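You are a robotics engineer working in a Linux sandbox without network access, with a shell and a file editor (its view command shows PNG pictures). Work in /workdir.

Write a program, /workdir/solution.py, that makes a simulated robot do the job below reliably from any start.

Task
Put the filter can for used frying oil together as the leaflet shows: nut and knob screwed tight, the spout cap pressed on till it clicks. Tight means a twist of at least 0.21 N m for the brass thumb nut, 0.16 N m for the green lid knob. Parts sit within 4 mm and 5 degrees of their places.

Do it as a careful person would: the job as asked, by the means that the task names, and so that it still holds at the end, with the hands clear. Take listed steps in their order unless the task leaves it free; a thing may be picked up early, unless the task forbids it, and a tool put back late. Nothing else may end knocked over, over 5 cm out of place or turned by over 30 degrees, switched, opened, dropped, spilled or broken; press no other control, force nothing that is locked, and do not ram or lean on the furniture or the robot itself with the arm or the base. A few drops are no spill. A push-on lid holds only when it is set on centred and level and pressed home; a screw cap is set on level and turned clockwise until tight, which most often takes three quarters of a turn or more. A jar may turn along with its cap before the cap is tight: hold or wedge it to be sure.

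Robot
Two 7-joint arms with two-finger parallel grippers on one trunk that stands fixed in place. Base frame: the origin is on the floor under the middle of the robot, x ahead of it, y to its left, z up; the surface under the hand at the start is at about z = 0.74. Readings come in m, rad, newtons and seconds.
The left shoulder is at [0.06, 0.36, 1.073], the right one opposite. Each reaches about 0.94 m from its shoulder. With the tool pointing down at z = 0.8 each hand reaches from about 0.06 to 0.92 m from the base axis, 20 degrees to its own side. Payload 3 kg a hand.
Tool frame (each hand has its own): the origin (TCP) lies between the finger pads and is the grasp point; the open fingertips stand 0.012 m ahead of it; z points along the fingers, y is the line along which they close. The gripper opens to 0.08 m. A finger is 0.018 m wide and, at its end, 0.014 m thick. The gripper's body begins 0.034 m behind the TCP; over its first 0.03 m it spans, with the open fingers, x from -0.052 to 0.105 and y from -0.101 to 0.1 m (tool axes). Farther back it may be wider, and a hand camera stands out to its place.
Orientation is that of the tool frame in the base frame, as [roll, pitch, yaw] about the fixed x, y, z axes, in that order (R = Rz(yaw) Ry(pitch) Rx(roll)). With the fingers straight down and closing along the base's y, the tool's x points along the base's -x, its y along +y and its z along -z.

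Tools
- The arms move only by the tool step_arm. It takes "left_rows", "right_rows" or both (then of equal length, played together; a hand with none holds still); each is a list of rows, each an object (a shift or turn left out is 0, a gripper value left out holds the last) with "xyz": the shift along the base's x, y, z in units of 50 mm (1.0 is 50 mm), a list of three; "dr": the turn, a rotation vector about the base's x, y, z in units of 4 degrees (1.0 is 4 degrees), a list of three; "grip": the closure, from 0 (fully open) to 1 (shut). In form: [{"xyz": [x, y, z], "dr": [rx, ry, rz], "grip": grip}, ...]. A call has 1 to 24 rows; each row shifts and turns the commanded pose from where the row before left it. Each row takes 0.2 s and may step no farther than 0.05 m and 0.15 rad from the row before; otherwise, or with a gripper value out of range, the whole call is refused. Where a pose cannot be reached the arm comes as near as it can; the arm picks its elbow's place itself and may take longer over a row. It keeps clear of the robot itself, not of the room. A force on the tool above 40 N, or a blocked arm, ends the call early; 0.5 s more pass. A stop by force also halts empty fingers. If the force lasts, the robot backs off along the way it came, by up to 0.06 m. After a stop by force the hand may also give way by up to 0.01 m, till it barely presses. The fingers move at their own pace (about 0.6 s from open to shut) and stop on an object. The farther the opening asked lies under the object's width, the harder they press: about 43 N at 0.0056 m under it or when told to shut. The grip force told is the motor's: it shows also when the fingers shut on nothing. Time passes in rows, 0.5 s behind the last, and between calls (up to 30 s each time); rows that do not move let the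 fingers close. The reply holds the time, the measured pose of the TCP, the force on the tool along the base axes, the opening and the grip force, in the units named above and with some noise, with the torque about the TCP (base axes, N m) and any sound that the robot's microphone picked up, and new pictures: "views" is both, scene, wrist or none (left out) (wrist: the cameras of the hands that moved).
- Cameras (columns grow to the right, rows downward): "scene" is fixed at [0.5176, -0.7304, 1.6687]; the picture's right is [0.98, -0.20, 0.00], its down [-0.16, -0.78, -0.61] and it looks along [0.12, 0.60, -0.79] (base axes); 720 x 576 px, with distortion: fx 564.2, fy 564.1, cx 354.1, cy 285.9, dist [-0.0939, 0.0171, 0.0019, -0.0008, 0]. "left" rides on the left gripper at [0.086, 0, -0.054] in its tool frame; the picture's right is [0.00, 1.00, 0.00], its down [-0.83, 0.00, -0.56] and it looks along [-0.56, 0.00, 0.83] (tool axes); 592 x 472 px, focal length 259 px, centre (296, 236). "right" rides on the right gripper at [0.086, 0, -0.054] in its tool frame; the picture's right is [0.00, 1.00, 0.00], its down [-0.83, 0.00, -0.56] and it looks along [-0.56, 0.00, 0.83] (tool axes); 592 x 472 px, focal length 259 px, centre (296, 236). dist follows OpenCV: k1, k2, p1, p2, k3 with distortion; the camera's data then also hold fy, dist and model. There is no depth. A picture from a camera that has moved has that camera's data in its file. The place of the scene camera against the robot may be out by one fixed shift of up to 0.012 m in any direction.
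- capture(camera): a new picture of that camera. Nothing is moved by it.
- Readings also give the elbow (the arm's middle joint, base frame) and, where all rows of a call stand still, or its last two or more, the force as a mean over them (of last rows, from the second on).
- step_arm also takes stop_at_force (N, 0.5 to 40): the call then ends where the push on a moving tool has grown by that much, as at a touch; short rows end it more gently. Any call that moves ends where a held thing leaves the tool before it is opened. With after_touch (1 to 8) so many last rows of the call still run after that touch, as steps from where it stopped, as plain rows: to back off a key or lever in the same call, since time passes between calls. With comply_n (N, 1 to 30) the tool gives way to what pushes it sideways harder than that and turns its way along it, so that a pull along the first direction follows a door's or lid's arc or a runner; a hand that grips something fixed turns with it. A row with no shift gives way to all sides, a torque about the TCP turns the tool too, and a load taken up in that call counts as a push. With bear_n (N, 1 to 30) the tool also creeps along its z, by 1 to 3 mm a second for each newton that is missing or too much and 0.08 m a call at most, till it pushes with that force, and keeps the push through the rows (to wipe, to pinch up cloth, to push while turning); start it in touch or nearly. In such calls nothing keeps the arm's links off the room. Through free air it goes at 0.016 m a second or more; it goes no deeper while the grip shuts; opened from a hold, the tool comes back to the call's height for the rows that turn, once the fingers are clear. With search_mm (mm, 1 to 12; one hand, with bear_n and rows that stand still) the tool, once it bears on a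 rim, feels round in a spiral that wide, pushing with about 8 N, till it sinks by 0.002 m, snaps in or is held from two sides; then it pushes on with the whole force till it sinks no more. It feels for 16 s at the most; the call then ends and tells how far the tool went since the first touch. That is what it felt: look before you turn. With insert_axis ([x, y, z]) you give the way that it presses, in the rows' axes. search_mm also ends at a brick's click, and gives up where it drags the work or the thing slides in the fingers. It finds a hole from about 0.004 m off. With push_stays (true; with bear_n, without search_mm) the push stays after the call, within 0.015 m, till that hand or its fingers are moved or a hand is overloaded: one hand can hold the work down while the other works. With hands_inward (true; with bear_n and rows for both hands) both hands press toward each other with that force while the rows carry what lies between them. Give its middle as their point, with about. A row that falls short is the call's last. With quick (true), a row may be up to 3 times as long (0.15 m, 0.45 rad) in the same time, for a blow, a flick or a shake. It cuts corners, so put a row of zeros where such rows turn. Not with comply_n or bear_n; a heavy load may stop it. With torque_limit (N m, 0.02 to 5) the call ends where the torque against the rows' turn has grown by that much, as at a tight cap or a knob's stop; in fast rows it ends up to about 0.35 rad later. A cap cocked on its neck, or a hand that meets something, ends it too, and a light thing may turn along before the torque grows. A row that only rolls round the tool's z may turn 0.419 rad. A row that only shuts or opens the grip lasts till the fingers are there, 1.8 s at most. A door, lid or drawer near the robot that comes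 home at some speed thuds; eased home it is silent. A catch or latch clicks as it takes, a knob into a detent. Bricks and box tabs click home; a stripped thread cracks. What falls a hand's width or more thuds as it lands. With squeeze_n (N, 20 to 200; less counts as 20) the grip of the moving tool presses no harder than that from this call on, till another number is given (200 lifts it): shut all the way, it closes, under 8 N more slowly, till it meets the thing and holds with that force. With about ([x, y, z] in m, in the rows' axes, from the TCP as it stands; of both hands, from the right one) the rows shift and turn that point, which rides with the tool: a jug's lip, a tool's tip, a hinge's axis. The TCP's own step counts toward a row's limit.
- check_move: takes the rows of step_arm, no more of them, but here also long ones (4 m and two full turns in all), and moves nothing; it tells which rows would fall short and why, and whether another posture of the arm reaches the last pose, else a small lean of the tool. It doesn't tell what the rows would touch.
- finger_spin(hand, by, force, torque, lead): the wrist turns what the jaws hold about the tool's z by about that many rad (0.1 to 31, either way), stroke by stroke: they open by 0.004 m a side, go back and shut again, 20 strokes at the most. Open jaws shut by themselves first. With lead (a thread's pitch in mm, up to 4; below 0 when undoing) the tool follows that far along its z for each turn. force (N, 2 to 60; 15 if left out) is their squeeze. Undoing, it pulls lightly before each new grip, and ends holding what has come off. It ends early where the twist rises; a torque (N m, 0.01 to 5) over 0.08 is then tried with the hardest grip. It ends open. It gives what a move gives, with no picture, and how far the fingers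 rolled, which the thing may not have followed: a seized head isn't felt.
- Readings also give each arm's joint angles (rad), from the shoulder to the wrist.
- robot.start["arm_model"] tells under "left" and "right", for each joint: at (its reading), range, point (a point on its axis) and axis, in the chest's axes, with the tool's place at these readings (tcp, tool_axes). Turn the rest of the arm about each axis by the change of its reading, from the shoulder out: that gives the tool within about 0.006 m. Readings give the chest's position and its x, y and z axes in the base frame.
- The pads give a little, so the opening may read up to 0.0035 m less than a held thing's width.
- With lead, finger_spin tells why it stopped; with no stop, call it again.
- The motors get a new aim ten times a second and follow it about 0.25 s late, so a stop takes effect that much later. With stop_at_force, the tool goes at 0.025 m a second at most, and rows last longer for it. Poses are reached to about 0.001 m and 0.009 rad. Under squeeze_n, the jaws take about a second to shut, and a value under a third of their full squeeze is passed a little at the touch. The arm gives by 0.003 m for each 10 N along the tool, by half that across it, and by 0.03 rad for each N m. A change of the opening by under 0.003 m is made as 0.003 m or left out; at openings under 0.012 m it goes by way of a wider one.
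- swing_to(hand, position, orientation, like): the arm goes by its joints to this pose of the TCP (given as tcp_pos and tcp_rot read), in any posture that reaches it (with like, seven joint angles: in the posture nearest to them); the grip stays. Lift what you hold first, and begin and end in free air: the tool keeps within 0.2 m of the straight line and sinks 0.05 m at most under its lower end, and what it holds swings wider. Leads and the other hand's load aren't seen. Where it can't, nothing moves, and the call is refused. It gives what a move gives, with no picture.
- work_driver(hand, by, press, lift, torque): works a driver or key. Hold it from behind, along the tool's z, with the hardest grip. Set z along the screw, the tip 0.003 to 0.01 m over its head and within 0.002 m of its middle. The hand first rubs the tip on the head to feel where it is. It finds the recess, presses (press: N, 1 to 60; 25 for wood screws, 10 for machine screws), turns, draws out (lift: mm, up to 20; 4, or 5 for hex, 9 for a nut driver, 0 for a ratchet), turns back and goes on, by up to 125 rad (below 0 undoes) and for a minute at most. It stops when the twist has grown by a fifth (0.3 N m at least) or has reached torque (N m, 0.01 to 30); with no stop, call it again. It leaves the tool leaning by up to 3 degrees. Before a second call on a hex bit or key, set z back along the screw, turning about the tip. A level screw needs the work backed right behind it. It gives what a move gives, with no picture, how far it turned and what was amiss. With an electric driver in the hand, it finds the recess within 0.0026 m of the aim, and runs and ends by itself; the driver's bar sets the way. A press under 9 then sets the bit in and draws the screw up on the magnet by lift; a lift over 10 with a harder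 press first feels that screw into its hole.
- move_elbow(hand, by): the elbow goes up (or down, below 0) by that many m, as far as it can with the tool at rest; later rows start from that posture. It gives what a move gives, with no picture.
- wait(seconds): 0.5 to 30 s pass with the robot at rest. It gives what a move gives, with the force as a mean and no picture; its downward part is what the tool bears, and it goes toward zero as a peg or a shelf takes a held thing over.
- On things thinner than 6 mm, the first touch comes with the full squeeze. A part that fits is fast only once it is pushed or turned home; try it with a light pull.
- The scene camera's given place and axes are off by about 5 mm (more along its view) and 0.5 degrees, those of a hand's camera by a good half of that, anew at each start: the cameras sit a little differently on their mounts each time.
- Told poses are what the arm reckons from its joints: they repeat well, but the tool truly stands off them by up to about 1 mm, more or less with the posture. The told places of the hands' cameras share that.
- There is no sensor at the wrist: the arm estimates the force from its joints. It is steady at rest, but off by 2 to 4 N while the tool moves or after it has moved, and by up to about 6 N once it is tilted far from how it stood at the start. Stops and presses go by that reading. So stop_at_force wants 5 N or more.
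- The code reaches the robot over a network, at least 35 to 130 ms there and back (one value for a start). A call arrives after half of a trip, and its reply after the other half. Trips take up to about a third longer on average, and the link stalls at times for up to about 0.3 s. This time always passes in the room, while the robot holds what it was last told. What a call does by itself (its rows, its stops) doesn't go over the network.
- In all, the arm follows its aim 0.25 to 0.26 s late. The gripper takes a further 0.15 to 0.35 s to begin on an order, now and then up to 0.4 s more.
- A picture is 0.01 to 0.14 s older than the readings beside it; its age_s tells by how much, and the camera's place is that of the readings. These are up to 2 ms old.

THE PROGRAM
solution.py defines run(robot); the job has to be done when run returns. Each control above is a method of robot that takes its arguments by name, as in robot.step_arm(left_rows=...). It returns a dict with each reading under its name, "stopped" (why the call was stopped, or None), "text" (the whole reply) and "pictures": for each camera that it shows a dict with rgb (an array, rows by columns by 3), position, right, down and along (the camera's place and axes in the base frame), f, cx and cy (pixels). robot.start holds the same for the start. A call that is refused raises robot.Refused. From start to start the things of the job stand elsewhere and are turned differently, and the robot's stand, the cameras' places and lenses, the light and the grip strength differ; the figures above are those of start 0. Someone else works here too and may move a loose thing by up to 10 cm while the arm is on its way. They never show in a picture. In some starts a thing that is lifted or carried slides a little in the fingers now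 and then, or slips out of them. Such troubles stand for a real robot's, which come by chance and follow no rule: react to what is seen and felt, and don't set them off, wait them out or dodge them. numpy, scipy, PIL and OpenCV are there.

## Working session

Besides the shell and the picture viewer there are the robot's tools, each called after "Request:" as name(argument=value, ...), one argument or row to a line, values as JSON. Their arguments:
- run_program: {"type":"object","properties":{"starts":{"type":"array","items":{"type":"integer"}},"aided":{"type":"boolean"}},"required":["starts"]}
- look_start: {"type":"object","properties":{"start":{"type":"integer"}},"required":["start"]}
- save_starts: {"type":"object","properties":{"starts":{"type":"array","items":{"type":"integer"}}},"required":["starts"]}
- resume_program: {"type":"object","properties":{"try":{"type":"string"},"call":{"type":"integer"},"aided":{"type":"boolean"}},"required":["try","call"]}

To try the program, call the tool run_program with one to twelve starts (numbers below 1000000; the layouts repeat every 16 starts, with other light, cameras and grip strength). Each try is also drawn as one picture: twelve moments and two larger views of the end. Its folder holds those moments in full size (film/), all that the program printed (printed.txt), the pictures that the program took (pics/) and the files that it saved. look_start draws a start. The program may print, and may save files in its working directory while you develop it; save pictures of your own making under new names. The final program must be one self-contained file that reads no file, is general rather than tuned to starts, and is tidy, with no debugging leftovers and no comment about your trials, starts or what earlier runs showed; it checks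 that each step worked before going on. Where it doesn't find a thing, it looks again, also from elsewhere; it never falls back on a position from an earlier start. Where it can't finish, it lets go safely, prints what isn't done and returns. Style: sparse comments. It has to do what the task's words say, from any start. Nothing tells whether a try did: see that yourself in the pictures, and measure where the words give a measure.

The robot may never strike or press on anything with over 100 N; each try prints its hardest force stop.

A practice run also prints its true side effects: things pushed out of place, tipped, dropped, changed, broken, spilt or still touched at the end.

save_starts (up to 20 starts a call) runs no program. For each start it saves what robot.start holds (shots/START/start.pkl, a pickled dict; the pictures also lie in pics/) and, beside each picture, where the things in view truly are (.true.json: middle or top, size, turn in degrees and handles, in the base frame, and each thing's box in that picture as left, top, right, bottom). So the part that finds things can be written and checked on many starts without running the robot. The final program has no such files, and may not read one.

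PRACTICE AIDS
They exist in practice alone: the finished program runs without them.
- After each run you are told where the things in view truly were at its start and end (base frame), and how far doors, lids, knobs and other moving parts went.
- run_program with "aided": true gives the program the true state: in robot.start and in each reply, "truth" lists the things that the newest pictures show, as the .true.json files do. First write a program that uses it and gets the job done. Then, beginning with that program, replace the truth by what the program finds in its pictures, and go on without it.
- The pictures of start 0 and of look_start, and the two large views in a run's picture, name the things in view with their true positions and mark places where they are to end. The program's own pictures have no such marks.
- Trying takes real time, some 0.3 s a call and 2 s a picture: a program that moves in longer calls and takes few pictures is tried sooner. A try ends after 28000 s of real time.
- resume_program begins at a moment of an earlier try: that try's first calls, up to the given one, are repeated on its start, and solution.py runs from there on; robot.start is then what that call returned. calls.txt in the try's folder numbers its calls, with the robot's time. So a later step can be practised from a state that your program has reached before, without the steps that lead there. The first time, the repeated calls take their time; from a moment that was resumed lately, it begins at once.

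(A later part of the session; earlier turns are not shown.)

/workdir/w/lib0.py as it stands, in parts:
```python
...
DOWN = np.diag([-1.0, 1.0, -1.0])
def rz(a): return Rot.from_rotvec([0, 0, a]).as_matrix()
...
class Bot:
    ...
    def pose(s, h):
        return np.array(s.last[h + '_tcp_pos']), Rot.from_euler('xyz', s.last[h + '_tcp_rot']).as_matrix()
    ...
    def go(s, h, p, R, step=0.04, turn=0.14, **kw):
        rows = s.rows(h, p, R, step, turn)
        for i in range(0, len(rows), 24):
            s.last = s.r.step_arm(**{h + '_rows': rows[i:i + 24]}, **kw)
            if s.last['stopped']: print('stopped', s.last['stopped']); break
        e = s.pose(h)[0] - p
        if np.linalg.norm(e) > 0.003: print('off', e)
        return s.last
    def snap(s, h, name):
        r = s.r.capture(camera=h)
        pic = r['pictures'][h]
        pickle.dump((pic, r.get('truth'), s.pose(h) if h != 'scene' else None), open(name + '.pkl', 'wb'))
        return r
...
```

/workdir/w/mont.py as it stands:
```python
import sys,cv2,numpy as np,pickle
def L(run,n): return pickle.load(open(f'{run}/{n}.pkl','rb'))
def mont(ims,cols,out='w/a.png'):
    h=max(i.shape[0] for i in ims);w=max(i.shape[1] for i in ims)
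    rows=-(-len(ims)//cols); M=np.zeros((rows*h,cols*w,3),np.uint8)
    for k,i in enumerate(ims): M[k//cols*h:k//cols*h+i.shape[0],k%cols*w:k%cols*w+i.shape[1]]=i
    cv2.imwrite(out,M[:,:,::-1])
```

View /workdir/w/a.png

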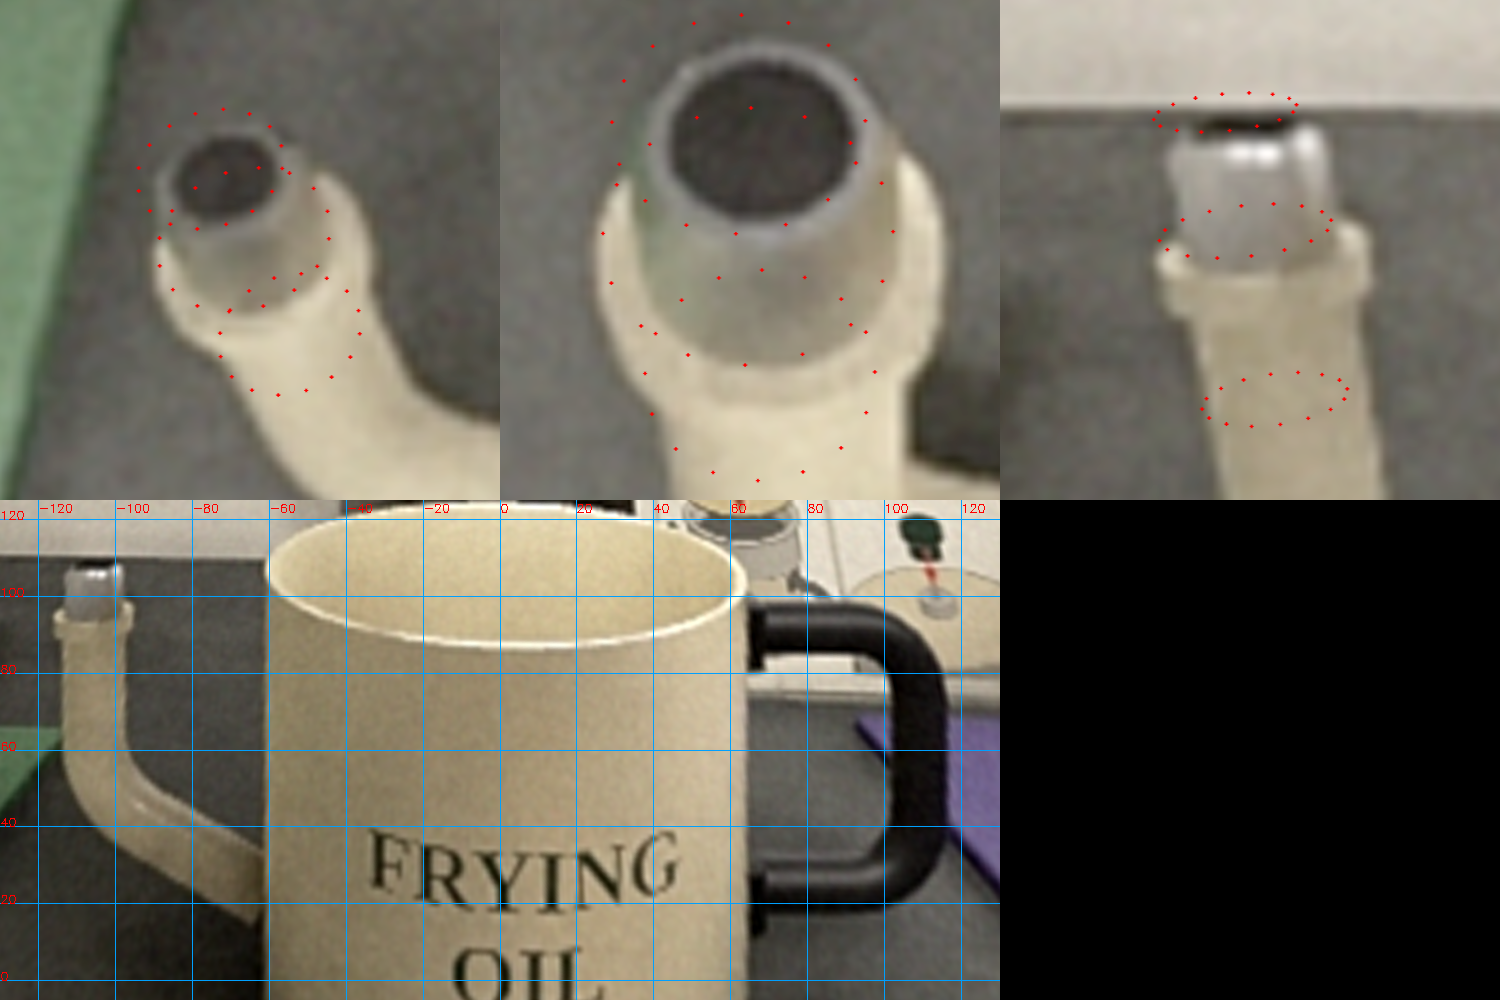

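```bash
cd /workdir; cat >> w/lib0.py <<'EOF'
    def T(s, name):
        tr = s.r.capture(camera='scene')['truth']
        for t in tr:
            if name in t['name']: return np.array(t['centre']), t
        for c in ('left', 'right'):
            for t in s.r.capture(camera=c)['truth']:
                if name in t['name']: return np.array(t['centre']), t
    def say(s, h, tag):
        r = s.last
        std = ('t:', 'left_', 'right_', 'chest', 'left joints', 'right joints')
        extra = [l for l in r['text'].split('\n') if not l.startswith(std)]
        print(tag, 't', r.get('t'), r[h + '_tcp_pos'], 'F', r[h + '_contact_force'], 'T', r[h + '_ft_torque'], 'op', r[h + '_opening'], r[h + '_grip_force'], r['stopped'], extra)
    def step(s, h, rows, tag=None, **kw):
        s.last = s.r.step_arm(**{h + '_rows': rows}, **kw)
        if tag: s.say(h, tag)
        return s.last
    def grip(s, h, w, tag=None, **kw):
        return s.step(h, [dict(grip=float(np.clip(1 - w / 0.08, 0, 1)))], tag, **kw)
    def down(s, h, d, F=6, tag=None, mm=2.0):
        n = min(24, int(np.ceil(d * 1000 / mm)))
        return s.step(h, [dict(xyz=[0, 0, -d / n / 0.05])] * n, tag, stop_at_force=F)
    def up(s, h, d):
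        p, R = s.pose(h); return s.go(h, p + [0, 0, d], R, step=0.02)
    def call(s, h, name, tag, **kw):
        s.last = getattr(s.r, name)(**kw); s.say(h, tag); return s.last
D = np.radians
A = np.array
EOF
cp w/lib0.py solution.py; cat >> solution.py <<'EOF'

def run(robot):
    b = Bot(robot); h = 'left'
    B, _ = b.T('bowl')
    b.go('right', [0.45, -0.4, 1.0], DOWN)
    off = A([0, 0.0655, 0])
    b.go(h, A([B[0], B[1], 0.92]) + off, DOWN); b.grip(h, 0.03)
    B, _ = b.T('bowl')
    b.go(h, A([B[0], B[1], 0.86]) + off, DOWN)
    b.down(h, 0.042, 6, 'bowl down')
    b.snap(h, 'b0')
    b.grip(h, 0, 'bowl grip')
    b.up(h, 0.14); b.call(h, 'wait', 'lifted', seconds=0.5); b.snap(h, 'b1')
    print(b.T('bowl'))
    C, t = b.T('can'); print(C, t)
    b.go(h, A([C[0], C[1], 0.96]) + off, DOWN)
    C, t = b.T('cream'); print(C, t)
    C = C + [0, 0.0013, 0]
    b.go(h, A([C[0], C[1], 0.96]) + off, DOWN); b.snap(h, 'b2')
    b.go(h, A([C[0], C[1], 0.925]) + off, DOWN); b.snap(h, 'b3')
    b.down(h, 0.045, 6, 'bowl set'); print(b.T('bowl'))
    b.grip(h, 0.02, 'open'); b.up(h, 0.08); print(b.T('bowl'), b.T('cream')); b.snap(h, 'b4')
    b.go(h, [0.45, 0.35, 1.0], DOWN)
    h = 'right'
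    K, _ = b.T('cartridge'); b.go(h, [K[0], K[1], 0.86], DOWN)
    K, _ = b.T('cartridge'); b.go(h, [K[0], K[1], 0.80], DOWN); b.snap(h, 'c0')
    b.down(h, 0.80 - (0.768 + 0.012 - 0.007), 6, 'cart down')
    b.grip(h, 0, 'cart grip'); b.up(h, 0.2); b.call(h, 'wait', 'lifted', seconds=0.5); b.snap(h, 'c1')
    print(b.T('cartridge'))
    B, _ = b.T('bowl'); b.go(h, [B[0], B[1], 0.96], DOWN); b.snap(h, 'c2')
    b.go(h, [B[0], B[1], 0.91], DOWN); b.snap(h, 'c3')
    b.down(h, 0.055, 6, 'cart set'); print(b.T('cartridge')); b.snap(h, 'c4')
    b.grip(h, 0.066, 'open'); print(b.T('cartridge')); b.snap(h, 'c5')
    b.up(h, 0.1); b.snap(h, 'c6')
    K, _ = b.T('nut'); b.go(h, [K[0], K[1], 0.96], DOWN); b.grip(h, 0.05)
    K, _ = b.T('nut'); b.go(h, [K[0], K[1], 0.80], DOWN); b.snap(h, 'n0')
    b.down(h, 0.80 - (0.766 + 0.012 - 0.012), 6, 'nut down')
    b.grip(h, 0, 'nut grip'); b.up(h, 0.2); b.snap(h, 'n1'); print(b.T('nut'))
    B, _ = b.T('bowl'); b.go(h, [B[0], B[1], 0.96], DOWN)
    b.go(h, [B[0], B[1], 0.90], DOWN); b.snap(h, 'n2')
    b.down(h, 0.04, 6, 'nut set'); print(b.T('nut')); b.snap(h, 'n3')
EOF
```

```text
(no output)
```

Request:
run_program(
  starts=[4],
  aided=true,
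)

```text
start 4: the program ran to its end; ended at 74 s after 70 calls; force stops 0; side effects: op nut is still touched; picture: runs/005_start4/film.png
truly, at the start (base frame, m): cream oil can middle [0.661, -0.034, 0.795], turned -87.0 degrees; filter bowl middle [0.773, 0.249, 0.788], turned 44.0 degrees; filter cartridge middle [0.494, -0.078, 0.754], turned 89.0 degrees; mesh sieve middle [0.73, -0.366, 0.761], turned 3.0 degrees; oil can lid middle [0.52, 0.208, 0.766], turned 164.0 degrees; brass thumb nut middle [0.535, -0.333, 0.757], turned 90.0 degrees; green lid knob middle [0.577, -0.451, 0.755], turned 129.0 degrees; spout cap middle [0.564, -0.1, 0.749], turned -159.0 degrees; green drying board middle [0.626, 0.215, 0.744], turned -89.0 degrees; purple drying board middle [0.655, -0.278, 0.744], turned -90.0 degrees; filter can leaflet middle [0.924, -0.316, 0.873], turned -92.0 degrees
truly, at the end (base frame, m): cream oil can middle [0.661, -0.034, 0.795], turned -87.0 degrees; filter bowl middle [0.662, -0.032, 0.86], turned 45.0 degrees; filter cartridge middle [0.662, -0.033, 0.838], turned 88.0 degrees; mesh sieve middle [0.73, -0.366, 0.761], turned 3.0 degrees; oil can lid middle [0.52, 0.208, 0.766], turned 164.0 degrees; brass thumb nut middle [0.662, -0.032, 0.869], turned 89.0 degrees; green lid knob middle [0.577, -0.451, 0.755], turned 129.0 degrees; spout cap middle [0.564, -0.1, 0.749], turned -159.0 degrees; purple drying board middle [0.655, -0.278, 0.744], turned -90.0 degrees; green drying board middle [0.626, 0.215, 0.744], turned -89.0 degrees; filter can leaflet middle [0.924, -0.316, 0.873], turned -92.0 degrees
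: [0.661, -0.034, 0.795], 'size': [0.232, 0.12, 0.11], 'yaw': -87.0, 'tilt': 0, 'foot_top_z': [0.74, 0.85]})
cart down t 36.8 [0.4945, -0.0784, 0.7738] F [-0.1, -0.4, 1.7] T [0.03, 0.06, 0.09] op 0.08 0.1 None []
cart grip t 38.4 [0.4945, -0.0784, 0.7738] F [-0.1, -0.4, 1.6] T [0.02, 0.06, 0.1] op 0.0567 36.2 None []
lifted t 42.0 [0.4938, -0.0785, 0.9734] F [-0.5, 0.0, 0.0] T [0.01, 0.03, -0.12] op 0.0567 36.3 None []
(array([ 0.493, -0.079,  0.954]), {'name': 'filter cartridge', 'centre': [0.493, -0.079, 0.954], 'size': [0.058, 0.058, 0.028], 'yaw': 89.0, 'tilt': 0, 'foot_top_z': [0.94, 0.968]})
cart set t 50.0 [0.6616, -0.0315, 0.8658] F [-0.6, -0.4, 1.2] T [-0.06, -0.03, 0.0] op 0.0567 36.0 stopped in row 22 (right hand): the force on the tool changed by as much as was asked; the commanded pose now lies on the row's line, as far along as the tool got ["stopped in row 22 (right hand): the force on the tool changed by as much as was asked; the commanded pose now lies on the row's line, as far along as the tool got"]
(array([ 0.661, -0.031,  0.846]), {'name': 'filter cartridge', 'centre': [0.661, -0.031, 0.846], 'size': [0.058, 0.058, 0.028], 'yaw': 89.0, 'tilt': 0, 'foot_top_z': [0.832, 0.86]})
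open t 51.3 [0.6609, -0.0309, 0.8659] F [-0.4, -1.2, 1.5] T [0.07, -0.01, -0.04] op 0.0667 0.0 None []
(array([ 0.66 , -0.031,  0.838]), {'name': 'filter cartridge', 'centre': [0.66, -0.031, 0.838], 'size': [0.058, 0.058, 0.028], 'yaw': 89.0, 'tilt': 0, 'foot_top_z': [0.824, 0.852]})
nut down t 62.4 [0.5353, -0.3331, 0.766] F [-1.3, -0.9, 1.7] T [0.11, -0.04, 0.07] op 0.0496 0.1 None []
nut grip t 64.1 [0.5353, -0.3332, 0.7662] F [-1.3, -1.6, 2.4] T [0.09, -0.08, 0.07] op 0.0295 36.4 None []
(array([ 0.535, -0.333,  0.956]), {'name': 'brass thumb nut', 'centre': [0.535, -0.333, 0.956], 'size': [0.03, 0.03, 0.018], 'yaw': 90.0, 'tilt': 1, 'foot_top_z': [0.947, 0.966]})
nut set t 73.4 [0.6613, -0.0323, 0.8781] F [-0.5, 0.2, 1.0] T [-0.13, -0.07, 0.04] op 0.0295 35.9 stopped in row 13 (right hand): the force on the tool changed by as much as was asked; the commanded pose now lies on the row's line, as far along as the tool got ["stopped in row 13 (right hand): the force on the tool changed by as much as was asked; the commanded pose now lies on the row's line, as far along as the tool got"]
(array([ 0.662, -0.032,  0.869]), {'name': 'brass thumb nut', 'centre': [0.662, -0.032, 0.869], 'size': [0.03, 0.03, 0.018], 'yaw': 89.0, 'tilt': 0, 'foot_top_z': [0.86, 0.878]})
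```

```bash
cd /workdir; head -12 runs/005_start4/printed.txt | cut -c1-330; tail -3 runs/005_start4/calls.txt; python3 -c "
import sys; sys.path.insert(0,'w')
from mont import *
r='runs/005_start4'
mont([cv2.resize(L(r,n)[0]['rgb'],None,fx=.75,fy=.75,interpolation=cv2.INTER_AREA) for n in ['b0','b1','b2','b4','c0','c1','c2','c4','c6','n0','n2','n3']],4)
"
```

```text
bowl down t 11.5 [0.7738, 0.3141, 0.8179] F [-2.2, 0.3, -0.1] T [-0.16, -0.1, 0.25] op 0.0301 0.1 None []
bowl grip t 12.7 [0.7739, 0.3141, 0.8181] F [-2.0, 0.5, 0.3] T [-0.2, -0.02, 0.23] op 0.0019 36.1 None []
lifted t 15.9 [0.7733, 0.3145, 0.958] F [0.3, -1.0, -3.8] T [0.15, 0.17, 0.12] op 0.0019 35.8 None []
(array([0.773, 0.25 , 0.928]), {'name': 'filter bowl', 'centre': [0.773, 0.25, 0.928], 'size': [0.133, 0.133, 0.08], 'yaw': 45.0, 'tilt': 0, 'foot_top_z': [0.887, 0.968]})
[ 0.661 -0.034  0.795] {'name': 'cream oil can', 'centre': [0.661, -0.034, 0.795], 'size': [0.232, 0.12, 0.11], 'yaw': -87.0, 'tilt': 0, 'foot_top_z': [0.74, 0.85]}
[ 0.661 -0.034  0.795] {'name': 'cream oil can', 'centre': [0.661, -0.034, 0.795], 'size': [0.232, 0.12, 0.11], 'yaw': -87.0, 'tilt': 0, 'foot_top_z': [0.74, 0.85]}
bowl set t 24.6 [0.6611, 0.0329, 0.89] F [1.4, 0.2, -0.6] T [-0.1, 0.2, 0.26] op 0.0019 36.3 stopped in row 20 (left hand): the force on the tool changed by as much as was asked; the commanded pose now lies on the row's line, as far along as the tool got ["stopped in row 20 (left hand): the force on the tool changed by as much a
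(array([ 0.661, -0.032,  0.86 ]), {'name': 'filter bowl', 'centre': [0.661, -0.032, 0.86], 'size': [0.133, 0.133, 0.08], 'yaw': 45.0, 'tilt': 0, 'foot_top_z': [0.82, 0.9]})
open t 25.6 [0.6611, 0.0329, 0.89] F [1.5, 0.3, -0.3] T [-0.13, 0.27, 0.26] op 0.0201 0.0 None []
(array([ 0.661, -0.031,  0.86 ]), {'name': 'filter bowl', 'centre': [0.661, -0.031, 0.86], 'size': [0.133, 0.133, 0.08], 'yaw': 45.0, 'tilt': 0, 'foot_top_z': [0.82, 0.9]}) (array([ 0.661, -0.034,  0.795]), {'name': 'cream oil can', 'centre': [0.661, -0.034, 0.795], 'size': [0.232, 0.12, 0.11], 'yaw': -87.0, 'tilt': 0, 'foot_top
cart down t 36.8 [0.4945, -0.0784, 0.7738] F [-0.1, -0.4, 1.7] T [0.03, 0.06, 0.09] op 0.08 0.1 None []
cart grip t 38.4 [0.4945, -0.0784, 0.7738] F [-0.1, -0.4, 1.6] T [0.02, 0.06, 0.1] op 0.0567 36.2 None []
68 73.4 s step_arm
69 73.4 s capture
70 73.5 s capture
```

View /workdir/w/a.png

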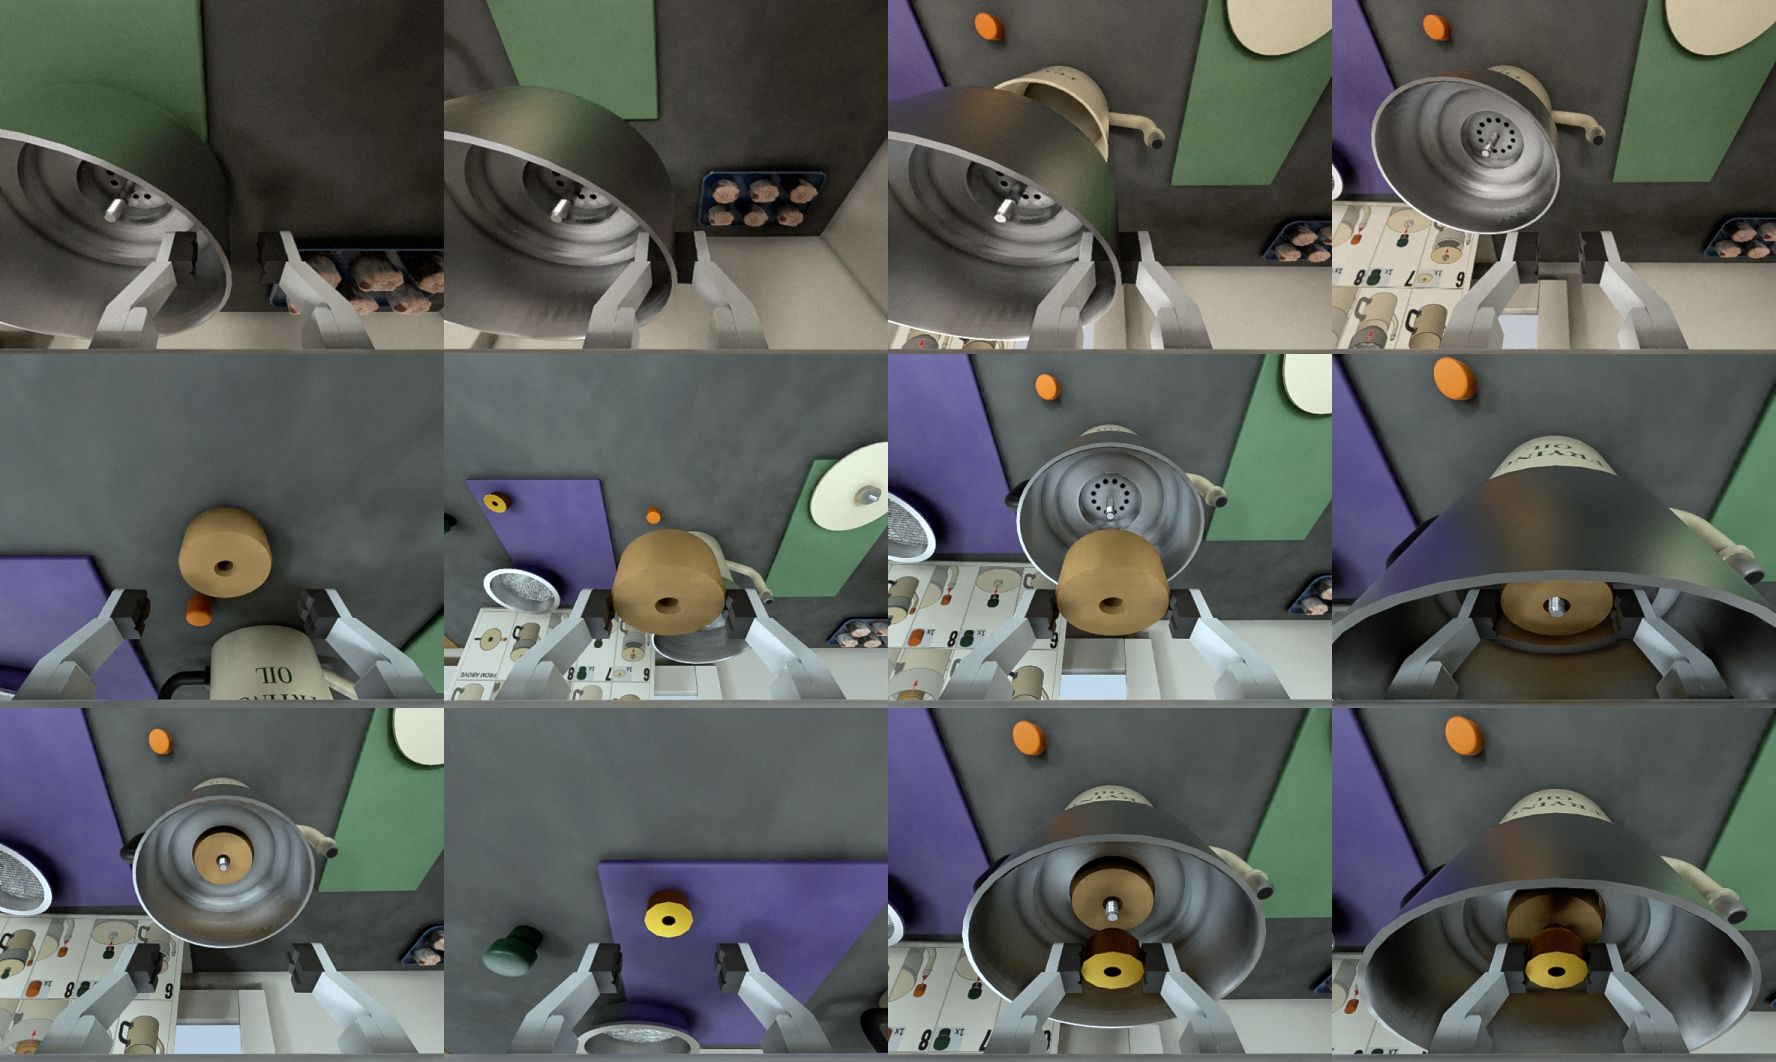

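```bash
cd /workdir; sed -i "s/r\['stopped'\], extra)/extra)/" w/lib0.py; cat >> w/lib0.py <<'EOF'
def brief(b, *names):
    tr = b.r.capture(camera='scene')['truth']
    for t in tr:
        if any(n in t['name'] for n in names): print('    ', t['name'], t['centre'], t['yaw'], t['tilt'], t['foot_top_z'], {k: v for k, v in t.items() if k not in ('name', 'centre', 'size', 'yaw', 'tilt', 'foot_top_z')} or '')
EOF
cp w/lib0.py solution.py; cat >> solution.py <<'EOF'

def run(robot):
    b = Bot(robot); h = 'right'
    b.call(h, 'wait', 'w', seconds=0.5)
    b.step(h, [dict(dr=[0, 0, -3])] * 10, 'turn', bear_n=5, torque_limit=0.3)
    brief(b, 'nut', 'bowl')
    for i in range(4):
        b.call(h, 'finger_spin', 'spin', hand=h, by=6.28, force=15, torque=0.25, lead=1.0)
        brief(b, 'nut', 'bowl', 'cream')
    b.snap(h, 'n4')
EOF
```

```text
(no output)
```

Request:
resume_program(
  try="runs/005_start4",
  call=68,
  aided=true,
)

```text
start 4: the program ran to its end; ended at 207 s after 12 calls; force stops 0; side effects: none; picture: runs/006_start4/film.png
truly, at the start (base frame, m): cream oil can middle [0.661, -0.034, 0.795], turned -87.0 degrees; filter bowl middle [0.773, 0.249, 0.788], turned 44.0 degrees; filter cartridge middle [0.494, -0.078, 0.754], turned 89.0 degrees; mesh sieve middle [0.73, -0.366, 0.761], turned 3.0 degrees; oil can lid middle [0.52, 0.208, 0.766], turned 164.0 degrees; brass thumb nut middle [0.535, -0.333, 0.757], turned 90.0 degrees; green lid knob middle [0.577, -0.451, 0.755], turned 129.0 degrees; spout cap middle [0.564, -0.1, 0.749], turned -159.0 degrees; green drying board middle [0.626, 0.215, 0.744], turned -89.0 degrees; purple drying board middle [0.655, -0.278, 0.744], turned -90.0 degrees; filter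 can leaflet middle [0.924, -0.316, 0.873], turned -92.0 degrees
truly, at the end (base frame, m): cream oil can middle [0.66, -0.034, 0.795], turned -86.0 degrees; filter bowl middle [0.659, -0.033, 0.86], turned -115.0 degrees; filter cartridge middle [0.659, -0.034, 0.838], turned -72.0 degrees; mesh sieve middle [0.73, -0.366, 0.761], turned 3.0 degrees; oil can lid middle [0.52, 0.208, 0.766], turned 164.0 degrees; brass thumb nut middle [0.659, -0.033, 0.864], turned -27.0 degrees; green lid knob middle [0.577, -0.451, 0.755], turned 129.0 degrees; spout cap middle [0.564, -0.1, 0.749], turned -159.0 degrees; purple drying board middle [0.655, -0.278, 0.744], turned -90.0 degrees; green drying board middle [0.626, 0.215, 0.744], turned -89.0 degrees; filter can leaflet middle [0.924, -0.316, 0.873], turned -92.0 degrees
w t 74.4 [0.6613, -0.0323, 0.878] F [0.0, -0.1, 1.7] T [-0.12, 0.06, 0.01] op 0.0295 36.3 []
turn t 77.2 [0.6606, -0.0315, 0.8776] F [-0.1, -0.6, -2.1] T [0.15, 0.11, -0.1] op 0.0295 36.0 []
     filter bowl [0.661, -0.032, 0.86] 46.0 0 [0.82, 0.901] 
     brass thumb nut [0.661, -0.032, 0.868] -30.0 0 [0.859, 0.877] 
spin t 115.2 [0.6604, -0.0313, 0.8757] F [0.2, -1.2, 1.3] T [0.18, 0.07, -0.1] op 0.0456 0.2 ['fingers rolled: 6.283', 'strokes: 4']
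     cream oil can [0.66, -0.034, 0.795] -86.0 0 [0.74, 0.85] 
     filter bowl [0.66, -0.032, 0.86] -35.0 0 [0.82, 0.9] 
     brass thumb nut [0.66, -0.032, 0.867] -30.0 0 [0.858, 0.876] 
spin t 145.6 [0.6592, -0.0309, 0.875] F [0.4, -1.8, 0.1] T [0.3, 0.09, -0.01] op 0.0456 0.0 ['fingers rolled: 6.283', 'strokes: 4']
     cream oil can [0.66, -0.034, 0.795] -86.0 0 [0.74, 0.85] 
     filter bowl [0.659, -0.031, 0.86] -89.0 0 [0.82, 0.9] 
     brass thumb nut [0.659, -0.031, 0.866] -29.0 0 [0.857, 0.875] 
spin t 176.0 [0.6588, -0.0324, 0.8742] F [-0.9, -1.2, -0.7] T [0.18, 0.03, -0.02] op 0.0456 0.1 ['fingers rolled: 6.283', 'strokes: 4']
     cream oil can [0.66, -0.034, 0.795] -86.0 0 [0.74, 0.85] 
     filter bowl [0.659, -0.032, 0.86] -102.0 0 [0.82, 0.9] 
     brass thumb nut [0.659, -0.032, 0.865] -28.0 0 [0.856, 0.874] 
spin t 206.4 [0.6593, -0.0336, 0.8732] F [1.7, -0.6, -0.8] T [0.11, 0.14, -0.09] op 0.0456 0.0 ['fingers rolled: 6.283', 'strokes: 4']
     cream oil can [0.66, -0.034, 0.795] -86.0 0 [0.74, 0.85] 
     filter bowl [0.659, -0.033, 0.86] -115.0 0 [0.82, 0.9] 
     brass thumb nut [0.659, -0.033, 0.864] -27.0 0 [0.855, 0.873]
```

```bash
cd /workdir; cp w/lib0.py solution.py; cat >> solution.py <<'EOF'

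def run(robot):
    b = Bot(robot); h = 'right'
    b.call(h, 'wait', 'w', seconds=0.5)
    print(b.last['right_joint angles'])
    for i in range(7):
        p, R = b.pose(h)
        b.go(h, [p[0], p[1], p[2]], rz(D(90)) @ DOWN, turn=0.14)
        b.grip(h, 0, 'grip')
        b.step(h, [dict(dr=[0, 0, -4])] * 12, 'turn', bear_n=15, torque_limit=0.2)
        print(b.last['right_tcp_rot'], b.last['right_joint angles'])
        brief(b, 'nut', 'bowl')
        if b.last['stopped']: break
        b.grip(h, 0.04)
        p, R = b.pose(h)
        b.go(h, p, DOWN)
EOF
```

```text
(no output)
```

Request:
resume_program(
  try="runs/006_start4",
  call=78,
  aided=true,
)

```text
start 4: the program ran to its end; ended at 212 s after 5 calls; force stops 0; side effects: op nut is still touched; picture: runs/007_start4/film.png
truly, at the start (base frame, m): cream oil can middle [0.661, -0.034, 0.795], turned -87.0 degrees; filter bowl middle [0.773, 0.249, 0.788], turned 44.0 degrees; filter cartridge middle [0.494, -0.078, 0.754], turned 89.0 degrees; mesh sieve middle [0.73, -0.366, 0.761], turned 3.0 degrees; oil can lid middle [0.52, 0.208, 0.766], turned 164.0 degrees; brass thumb nut middle [0.535, -0.333, 0.757], turned 90.0 degrees; green lid knob middle [0.577, -0.451, 0.755], turned 129.0 degrees; spout cap middle [0.564, -0.1, 0.749], turned -159.0 degrees; green drying board middle [0.626, 0.215, 0.744], turned -89.0 degrees; purple drying board middle [0.655, -0.278, 0.744], turned -90.0 degrees; filter can leaflet middle [0.924, -0.316, 0.873], turned -92.0 degrees
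truly, at the end (base frame, m): cream oil can middle [0.66, -0.034, 0.795], turned -86.0 degrees; filter bowl middle [0.66, -0.034, 0.86], turned -112.0 degrees; filter cartridge middle [0.66, -0.034, 0.838], turned -69.0 degrees; mesh sieve middle [0.73, -0.366, 0.761], turned 3.0 degrees; oil can lid middle [0.52, 0.208, 0.766], turned 164.0 degrees; brass thumb nut middle [0.66, -0.034, 0.863], turned -80.0 degrees; green lid knob middle [0.577, -0.451, 0.755], turned 129.0 degrees; spout cap middle [0.564, -0.1, 0.749], turned -159.0 degrees; purple drying board middle [0.655, -0.278, 0.744], turned -90.0 degrees; green drying board middle [0.626, 0.215, 0.744], turned -89.0 degrees; filter can leaflet middle [0.924, -0.316, 0.873], turned -92.0 degrees
w t 207.5 [0.6593, -0.0336, 0.8729] F [1.7, -0.6, -0.8] T [0.12, 0.12, -0.09] op 0.0456 0.1 []
[0.356, 0.646, 0.169, 1.672, -0.164, 0.833, -0.442]
grip t 210.0 [0.6593, -0.0338, 0.8733] F [0.2, -1.8, 0.3] T [0.2, 0.13, -0.08] op 0.0295 36.3 []
turn t 211.5 [0.6601, -0.0337, 0.8729] F [0.0, -1.3, 2.6] T [0.28, 0.07, 0.17] op 0.0295 36.1 ['stopped in row 5 (right hand): the torque grew by the amount asked; the commanded pose is now the measured one']
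[-3.14, 0.007, -2.504] [0.405, 0.642, 0.108, 1.67, -0.089, 0.826, -0.084]
     filter bowl [0.66, -0.034, 0.86] -112.0 0 [0.82, 0.9] 
     brass thumb nut [0.66, -0.034, 0.863] -80.0 0 [0.854, 0.872]
```

```bash
cd /workdir; cp w/lib0.py solution.py; cat >> solution.py <<'EOF'

def yaws(b):
    tr = b.r.capture(camera='scene')['truth']
    return [(t['name'][-4:], t['yaw'], t['centre'][2]) for t in tr if 'nut' in t['name'] or 'bowl' in t['name']]
def run(robot):
    b = Bot(robot); h = 'right'
    b.grip(h, 0.04)
    for k in range(3):
        b.step(h, [dict(dr=[0, 0, 2])] * 3); print('free ccw', b.last['right_ft_torque'], b.last['right_contact_force'])
    for k in range(3):
        b.step(h, [dict(dr=[0, 0, -2])] * 3); print('free cw', b.last['right_ft_torque'], b.last['right_contact_force'])
    done = False
    for i in range(6):
        p, R = b.pose(h)
        b.go(h, p, DOWN)
        b.go(h, p, rz(D(90)) @ DOWN)
        b.grip(h, 0)
        for k in range(4):
            b.step(h, [dict(dr=[0, 0, -2.25])] * 5, bear_n=15, push_stays=True)
            r = b.last
            print(i, k, r['right_tcp_pos'], round(np.degrees(r['right_tcp_rot'][2]), 1), r['right_ft_torque'][2], r['right_contact_force'], r['stopped'], [l for l in r['text'].split('\n') if 'sound' in l or 'heard' in l], yaws(b) if k % 2 else '')
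            if r['right_ft_torque'][2] > 0.35: done = True; break
        if done: break
        b.grip(h, 0.04)
    print(r['text'])
EOF
```

```text
(no output)
```

Request:
resume_program(
  try="runs/007_start4",
  call=82,
  aided=true,
)

```text
start 4: the program ran to its end; ended at 303 s after 67 calls; force stops 7, the hardest at 40 N; side effects: op bowl is still touched; picture: runs/008_start4/film.png
truly, at the start (base frame, m): cream oil can middle [0.661, -0.034, 0.795], turned -87.0 degrees; filter bowl middle [0.773, 0.249, 0.788], turned 44.0 degrees; filter cartridge middle [0.494, -0.078, 0.754], turned 89.0 degrees; mesh sieve middle [0.73, -0.366, 0.761], turned 3.0 degrees; oil can lid middle [0.52, 0.208, 0.766], turned 164.0 degrees; brass thumb nut middle [0.535, -0.333, 0.757], turned 90.0 degrees; green lid knob middle [0.577, -0.451, 0.755], turned 129.0 degrees; spout cap middle [0.564, -0.1, 0.749], turned -159.0 degrees; green drying board middle [0.626, 0.215, 0.744], turned -89.0 degrees; purple drying board middle [0.655, -0.278, 0.744], turned -90.0 degrees; filter can leaflet middle [0.924, -0.316, 0.873], turned -92.0 degrees
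truly, at the end (base frame, m): cream oil can middle [0.69, -0.051, 0.795], turned 158.0 degrees; filter bowl middle [0.689, -0.051, 0.86], turned -4.0 degrees; filter cartridge middle [0.688, -0.052, 0.838], turned 44.0 degrees; mesh sieve middle [0.73, -0.366, 0.761], turned 3.0 degrees; oil can lid middle [0.52, 0.208, 0.766], turned 164.0 degrees; brass thumb nut middle [0.689, -0.051, 0.863], turned -165.0 degrees; green lid knob middle [0.577, -0.451, 0.755], turned 129.0 degrees; spout cap middle [0.564, -0.1, 0.749], turned -159.0 degrees; purple drying board middle [0.655, -0.278, 0.744], turned -90.0 degrees; green drying board middle [0.626, 0.215, 0.744], turned -89.0 degrees; filter can leaflet middle [0.924, -0.316, 0.873], turned -92.0 degrees
.0] None [] 
3 3 [0.6681, -0.0342, 0.8657] 70.5 0.0 [0.7, -0.5, 1.3] stopped in row 3 (right hand): the force on the tool passed its limit at 40 N (the readings are from after the stop); the commanded pose is now the measured one [] [('bowl', 53.0, 0.86), (' nut', -109.0, 0.863)]
4 0 [0.6692, -0.0315, 0.8658] -122.2 -0.02 [0.5, -3.6, 1.3] stopped in row 5 (right hand): the force on the tool passed its limit at 40 N (the readings are from after the stop); the commanded pose is now the measured one [] 
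4 1 [0.6707, -0.0322, 0.8659] -131.5 0.0 [-0.2, -1.7, 1.4] stopped in row 3 (right hand): the force on the tool passed its limit at 40 N (the readings are from after the stop); the commanded pose is now the measured one [] [('bowl', 135.0, 0.86), (' nut', 4.0, 0.863)]
4 2 [0.6725, -0.0312, 0.8659] -176.2 0.0 [-0.9, -2.8, 16.5] None [] 
4 3 [0.6725, -0.0317, 0.8658] 138.7 0.1 [1.2, -3.3, 15.4] None [] [('bowl', 56.0, 0.86), (' nut', -75.0, 0.863)]
stopped stopped in row 6 (right hand): the force on the tool passed its limit at 40 N (the readings are from after the stop); the commanded pose is now the measured one
5 0 [0.6744, -0.0287, 0.8658] -129.7 -0.09 [-1.3, -1.1, 3.6] stopped in row 5 (right hand): the force on the tool passed its limit at 40 N (the readings are from after the stop); the commanded pose is now the measured one [] 
5 1 [0.6766, -0.0289, 0.866] -174.7 0.17 [1.4, -0.2, 14.7] None [] [('bowl', 73.0, 0.86), (' nut', -75.0, 0.863)]
5 2 [0.6761, -0.0281, 0.8658] 140.1 0.07 [0.3, 0.1, 15.5] None [] 
5 3 [0.6764, -0.0295, 0.8657] 95.4 0.32 [2.4, -1.0, 13.6] None [] [('bowl', -5.0, 0.86), (' nut', -151.0, 0.863)]
t: 301.1
left_tcp_pos: [0.4491, 0.35, 0.9997]
left_tcp_rot: [3.139, 0.0, 3.135]
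left_contact_force: [-1.4, -2.5, -0.2]
left_ft_torque: [0.15, -0.09, 0.05]
left_opening: 0.0201
left_grip_force: 0.0
left_joint angles: [0.145, -0.387, -0.12, 2.672, -0.061, 0.853, 0.066]
left_elbow: [0.0179, 0.3761, 1.397]
right_tcp_pos: [0.6764, -0.0295, 0.8657]
right_tcp_rot: [-3.141, 0.007, 1.665]
right_contact_force: [2.4, -1.0, 13.6]
right_still pressing with: 15
right_ft_torque: [0.01, 0.45, 0.32]
right_opening: 0.0
right_grip_force: 0.0
right_joint angles: [0.866, 0.764, -0.456, 1.566, 0.389, 0.908, 1.752]
right_elbow: [0.2641, -0.176, 1.2501]
right joints allow a turn about the tool's z of: [0.524, -5.934]
chest position: [-0.0004, 0.0002, 1.0732]
chest axes: [[1.0, 0.0, 0.0003], [0.0, 1.0, 0.0], [-0.0003, 0.0, 1.0]]
stops so far: 7, the hardest at 40 N
```

```bash
cd /workdir; head -20 runs/008_start4/printed.txt | cut -c1-200
```

```text
free ccw [0.22, 0.09, -0.23] [-0.7, -2.0, 1.2]
free ccw [0.25, 0.0, -0.07] [-1.0, -1.4, 2.3]
free ccw [-0.04, 0.01, 0.04] [-1.2, -0.6, -0.2]
free cw [0.17, 0.12, 0.03] [0.5, -0.9, -0.3]
free cw [0.2, 0.07, -0.02] [0.2, -1.6, -1.3]
free cw [0.06, -0.01, -0.07] [-0.9, -1.2, -2.5]
0 0 [0.6619, -0.033, 0.8718] -134.8 -0.01 [-4.9, -3.9, 16.1] None [] 
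0 1 [0.6617, -0.0329, 0.8715] -179.6 -0.09 [-7.1, -3.7, 14.7] None [] [('bowl', -112.0, 0.86), (' nut', -165.0, 0.863)]
0 2 [0.6617, -0.0332, 0.8711] 135.2 -0.04 [-8.0, -3.6, 16.7] None [] 
0 3 [0.6616, -0.0331, 0.8709] 90.2 0.08 [-9.0, -4.6, 14.2] None [] [('bowl', -112.0, 0.86), (' nut', 105.0, 0.863)]
1 0 [0.6628, -0.0315, 0.8659] -134.8 -0.16 [-1.1, 1.8, 12.6] None [] 
1 1 [0.664, -0.0325, 0.8659] -179.5 0.05 [1.0, -0.4, 13.8] None [] [('bowl', 177.0, 0.86), (' nut', 25.0, 0.863)]
1 2 [0.6647, -0.0318, 0.8659] 135.6 0.2 [2.6, 0.4, 13.9] None [] 
1 3 [0.6654, -0.0338, 0.866] 90.3 0.16 [5.8, -4.3, 14.1] None [] [('bowl', 87.0, 0.86), (' nut', -66.0, 0.863)]
2 0 [0.6652, -0.0315, 0.8661] -134.0 0.14 [0.4, -1.3, 12.9] None [] 
2 1 [0.6655, -0.0328, 0.8659] -178.9 -0.07 [1.7, -2.5, 15.2] None [] [('bowl', 172.0, 0.86), (' nut', 18.0, 0.863)]
2 2 [0.6664, -0.0331, 0.8657] 136.2 0.24 [4.3, -0.4, 16.5] None [] 
2 3 [0.6656, -0.0338, 0.866] 91.1 0.19 [-0.4, -3.6, 17.4] None [] [('bowl', 83.0, 0.86), (' nut', -73.0, 0.863)]
stopped stopped in row 7 (right hand): the force on the tool passed its limit at 40 N (the readings are from after the stop); the commanded pose is now the measured one
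3 0 [0.667, -0.0319, 0.8659] 170.6 0.1 [-0.6, -3.1, 13.8] None [] 
```

```bash
cd /workdir; cp w/lib0.py solution.py; cat >> solution.py <<'EOF'

def yaws(b):
    tr = b.r.capture(camera='scene')['truth']
    return [(t['name'][-4:], t['yaw'], t['centre']) for t in tr if 'nut' in t['name'] or 'bowl' in t['name'] or 'cream' in t['name']]
def extra(r):
    return [l[:70] for l in r['text'].split('\n') if not l.startswith(('t:', 'left', 'right', 'chest'))]
def run(robot):
    b = Bot(robot); h = 'right'
    b.grip(h, 0.04)
    p = A([0.6601, -0.0337, 0.876])
    for i in range(7):
        b.go(h, p, DOWN)
        b.go(h, p, rz(D(90)) @ DOWN)
        b.grip(h, 0)
        y0 = b.last['right_tcp_rot'][2]; T0 = b.last['right_ft_torque'][2]
        r = b.step(h, [dict()] * 3 + [dict(dr=[0, 0, -2.25])] * 20, bear_n=15, torque_limit=0.5)
        print(i, r['right_tcp_pos'], round(np.degrees(y0 - r['right_tcp_rot'][2]) % 360, 1), T0, r['right_ft_torque'][2], r['right_contact_force'], extra(r), yaws(b))
        st = r['stopped']
        r = b.grip(h, 0.04)
        print('   open', r['right_tcp_pos'], r['right_tcp_rot'], r['right_ft_torque'][2], r['right_contact_force'])
        p[2] -= 0.0004
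        if st: break
EOF
```

```text
(no output)
```

Request:
resume_program(
  try="runs/007_start4",
  call=82,
  aided=true,
)

```text
start 4: the program ran to its end; ended at 299 s after 37 calls; force stops 0; side effects: none; picture: runs/009_start4/film.png
truly, at the start (base frame, m): cream oil can middle [0.661, -0.034, 0.795], turned -87.0 degrees; filter bowl middle [0.773, 0.249, 0.788], turned 44.0 degrees; filter cartridge middle [0.494, -0.078, 0.754], turned 89.0 degrees; mesh sieve middle [0.73, -0.366, 0.761], turned 3.0 degrees; oil can lid middle [0.52, 0.208, 0.766], turned 164.0 degrees; brass thumb nut middle [0.535, -0.333, 0.757], turned 90.0 degrees; green lid knob middle [0.577, -0.451, 0.755], turned 129.0 degrees; spout cap middle [0.564, -0.1, 0.749], turned -159.0 degrees; green drying board middle [0.626, 0.215, 0.744], turned -89.0 degrees; purple drying board middle [0.655, -0.278, 0.744], turned -90.0 degrees; filter can leaflet middle [0.924, -0.316, 0.873], turned -92.0 degrees
truly, at the end (base frame, m): cream oil can middle [0.662, -0.033, 0.795], turned -89.0 degrees; filter bowl middle [0.663, -0.033, 0.86], turned 108.0 degrees; filter cartridge middle [0.663, -0.033, 0.838], turned 151.0 degrees; mesh sieve middle [0.73, -0.366, 0.761], turned 3.0 degrees; oil can lid middle [0.52, 0.208, 0.766], turned 164.0 degrees; brass thumb nut middle [0.663, -0.033, 0.861], turned 131.0 degrees; green lid knob middle [0.577, -0.451, 0.755], turned 129.0 degrees; spout cap middle [0.564, -0.1, 0.749], turned -159.0 degrees; purple drying board middle [0.655, -0.278, 0.744], turned -90.0 degrees; green drying board middle [0.626, 0.215, 0.744], turned -89.0 degrees; filter can leaflet middle [0.924, -0.316, 0.873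], turned -92.0 degrees
0 [0.6611, -0.0335, 0.8737] 179.7 0.01 0.01 [-7.8, -2.3, 17.4] [] [(' can', -86.0, [0.66, -0.034, 0.795]), ('bowl', -112.0, [0.661, -0.033, 0.86]), (' nut', 105.0, [0.661, -0.033, 0.863])]
   open [0.661, -0.0335, 0.8737] [3.136, -0.005, 1.58] 0.03 [-1.2, 1.3, 1.3]
off [-0.0002 -0.0005 -0.007 ]
1 [0.6603, -0.0317, 0.8734] 180.2 0.05 0.04 [-2.5, -0.2, 13.6] [] [(' can', -86.0, [0.66, -0.034, 0.795]), ('bowl', -112.0, [0.66, -0.032, 0.86]), (' nut', -74.0, [0.66, -0.032, 0.862])]
   open [0.6602, -0.0317, 0.8732] [3.14, -0.004, 1.572] 0.08 [-0.9, -0.4, 0.0]
off [-0.0014 -0.0018 -0.0079]
2 [0.6621, -0.0305, 0.8732] 180.0 -0.03 -0.14 [-0.4, 3.4, 14.7] [] [(' can', -86.0, [0.661, -0.034, 0.795]), ('bowl', -107.0, [0.662, -0.033, 0.86]), (' nut', 105.0, [0.662, -0.033, 0.862])]
   open [0.662, -0.0307, 0.8731] [3.133, -0.004, 1.567] -0.13 [-0.4, -1.2, 0.8]
off [-0.0025 -0.0029 -0.0087]
3 [0.6622, -0.0321, 0.8703] 179.7 -0.08 0.17 [-0.9, -1.0, 15.0] [] [(' can', -87.0, [0.661, -0.034, 0.795]), ('bowl', -71.0, [0.662, -0.034, 0.86]), (' nut', -43.0, [0.662, -0.034, 0.861])]
   open [0.662, -0.0321, 0.8702] [3.141, -0.002, 1.581] -0.1 [-1.9, -2.8, 0.2]
off [-0.0027 -0.0021 -0.0081]
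4 [0.6623, -0.0316, 0.8701] 179.3 -0.05 0.33 [-1.2, 1.0, 13.9] [] [(' can', -89.0, [0.662, -0.033, 0.795]), ('bowl', 174.0, [0.662, -0.033, 0.86]), (' nut', -161.0, [0.662, -0.033, 0.861])]
   open [0.6622, -0.0316, 0.8701] [3.141, -0.002, 1.583] -0.01 [-0.1, -0.9, 0.5]
off [-0.0018 -0.0021 -0.008 ]
5 [0.6618, -0.0322, 0.8702] 126.0 -0.17 0.0 [-2.4, -2.6, 3.1] ['stopped in row 18 (right hand): the torque grew by the amount asked; t'] [(' can', -89.0, [0.662, -0.033, 0.795]), ('bowl', 108.0, [0.663, -0.033, 0.86]), (' nut', 131.0, [0.663, -0.033, 0.861])]
   open [0.6626, -0.0328, 0.87] [-3.142, 0.002, 2.517] -0.01 [-1.8, -1.5, -0.9]
```

```bash
cd /workdir; cat >> w/lib0.py <<'EOF'
def extra(r):
    return [l[:90] for l in r['text'].split('\n') if not l.startswith(('t:', 'left', 'right', 'chest'))]
EOF
cp w/lib0.py solution.py; cat >> solution.py <<'EOF'

def run(robot):
    b = Bot(robot); h = 'right'
    b.up(h, 0.05); b.up(h, 0.05); b.go(h, [0.6, -0.2, 0.98], DOWN); b.snap(h, 's00')
    S, _ = b.T('sieve'); off = A([0, -0.064, 0])
    b.go(h, A([S[0], S[1], 0.85]) + off, DOWN); b.grip(h, 0.035)
    S, _ = b.T('sieve')
    b.go(h, A([S[0], S[1], 0.80]) + off, DOWN)
    b.down(h, 0.80 - 0.773, 6, 'sieve down'); b.snap(h, 's0')
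    b.grip(h, 0, 'grip'); brief(b, 'sieve'); b.up(h, 0.18); brief(b, 'sieve'); b.snap(h, 's1')
    B, _ = b.T('bowl'); S, t = b.T('sieve'); p, R = b.pose(h)
    b.go(h, p + A([B[0] - S[0], B[1] - S[1], 0]), DOWN); b.snap(h, 's2')
    b.down(h, 0.06, 6, 'sieve set'); brief(b, 'sieve', 'bowl')
    b.grip(h, 0.03, 'open'); b.up(h, 0.08); brief(b, 'sieve', 'bowl'); b.snap(h, 's3')
    b.go(h, [0.5, -0.4, 1.0], DOWN)
    h = 'left'
    L, _ = b.T('can lid'); b.go(h, [L[0], L[1], 0.86], DOWN); b.grip(h, 0.045)
    L, _ = b.T('can lid'); b.go(h, [L[0], L[1], 0.80], DOWN)
    b.down(h, 0.03, 6, 'lid down'); b.up(h, 0.001)
    b.grip(h, 0, 'grip'); b.up(h, 0.2); brief(b, 'can lid'); b.snap(h, 'l1')
    B, _ = b.T('bowl'); S, t = b.T('can lid'); p, R = b.pose(h)
    b.go(h, p + A([B[0] - S[0], B[1] - S[1], 0]), DOWN); b.snap(h, 'l2')
    b.down(h, 0.07, 6, 'lid set'); brief(b, 'sieve', 'bowl', 'can lid')
    b.grip(h, 0.045, 'open'); b.up(h, 0.06); brief(b, 'sieve', 'bowl', 'can lid'); b.snap(h, 'l3')
    b.go(h, [0.45, 0.35, 1.0], DOWN)
    h = 'right'
    K, _ = b.T('knob'); b.go(h, [K[0], K[1], 0.86], DOWN); b.grip(h, 0.055)
    K, _ = b.T('knob'); b.go(h, [K[0], K[1], 0.80], DOWN); b.snap(h, 'k0')
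    b.down(h, 0.80 - 0.766, 6, 'knob down')
    b.grip(h, 0, 'grip'); b.up(h, 0.23); brief(b, 'knob'); b.snap(h, 'k1')
    B, _ = b.T('can lid'); S, t = b.T('knob'); p, R = b.pose(h)
    b.go(h, p + A([B[0] - S[0], B[1] - S[1], 0]), DOWN); b.snap(h, 'k2')
    b.down(h, 0.06, 6, 'knob set'); brief(b, 'knob', 'can lid'); b.snap(h, 'k3')
EOF
tail -1 runs/009_start4/calls.txt
```

```text
119 299.4 s step_arm
```

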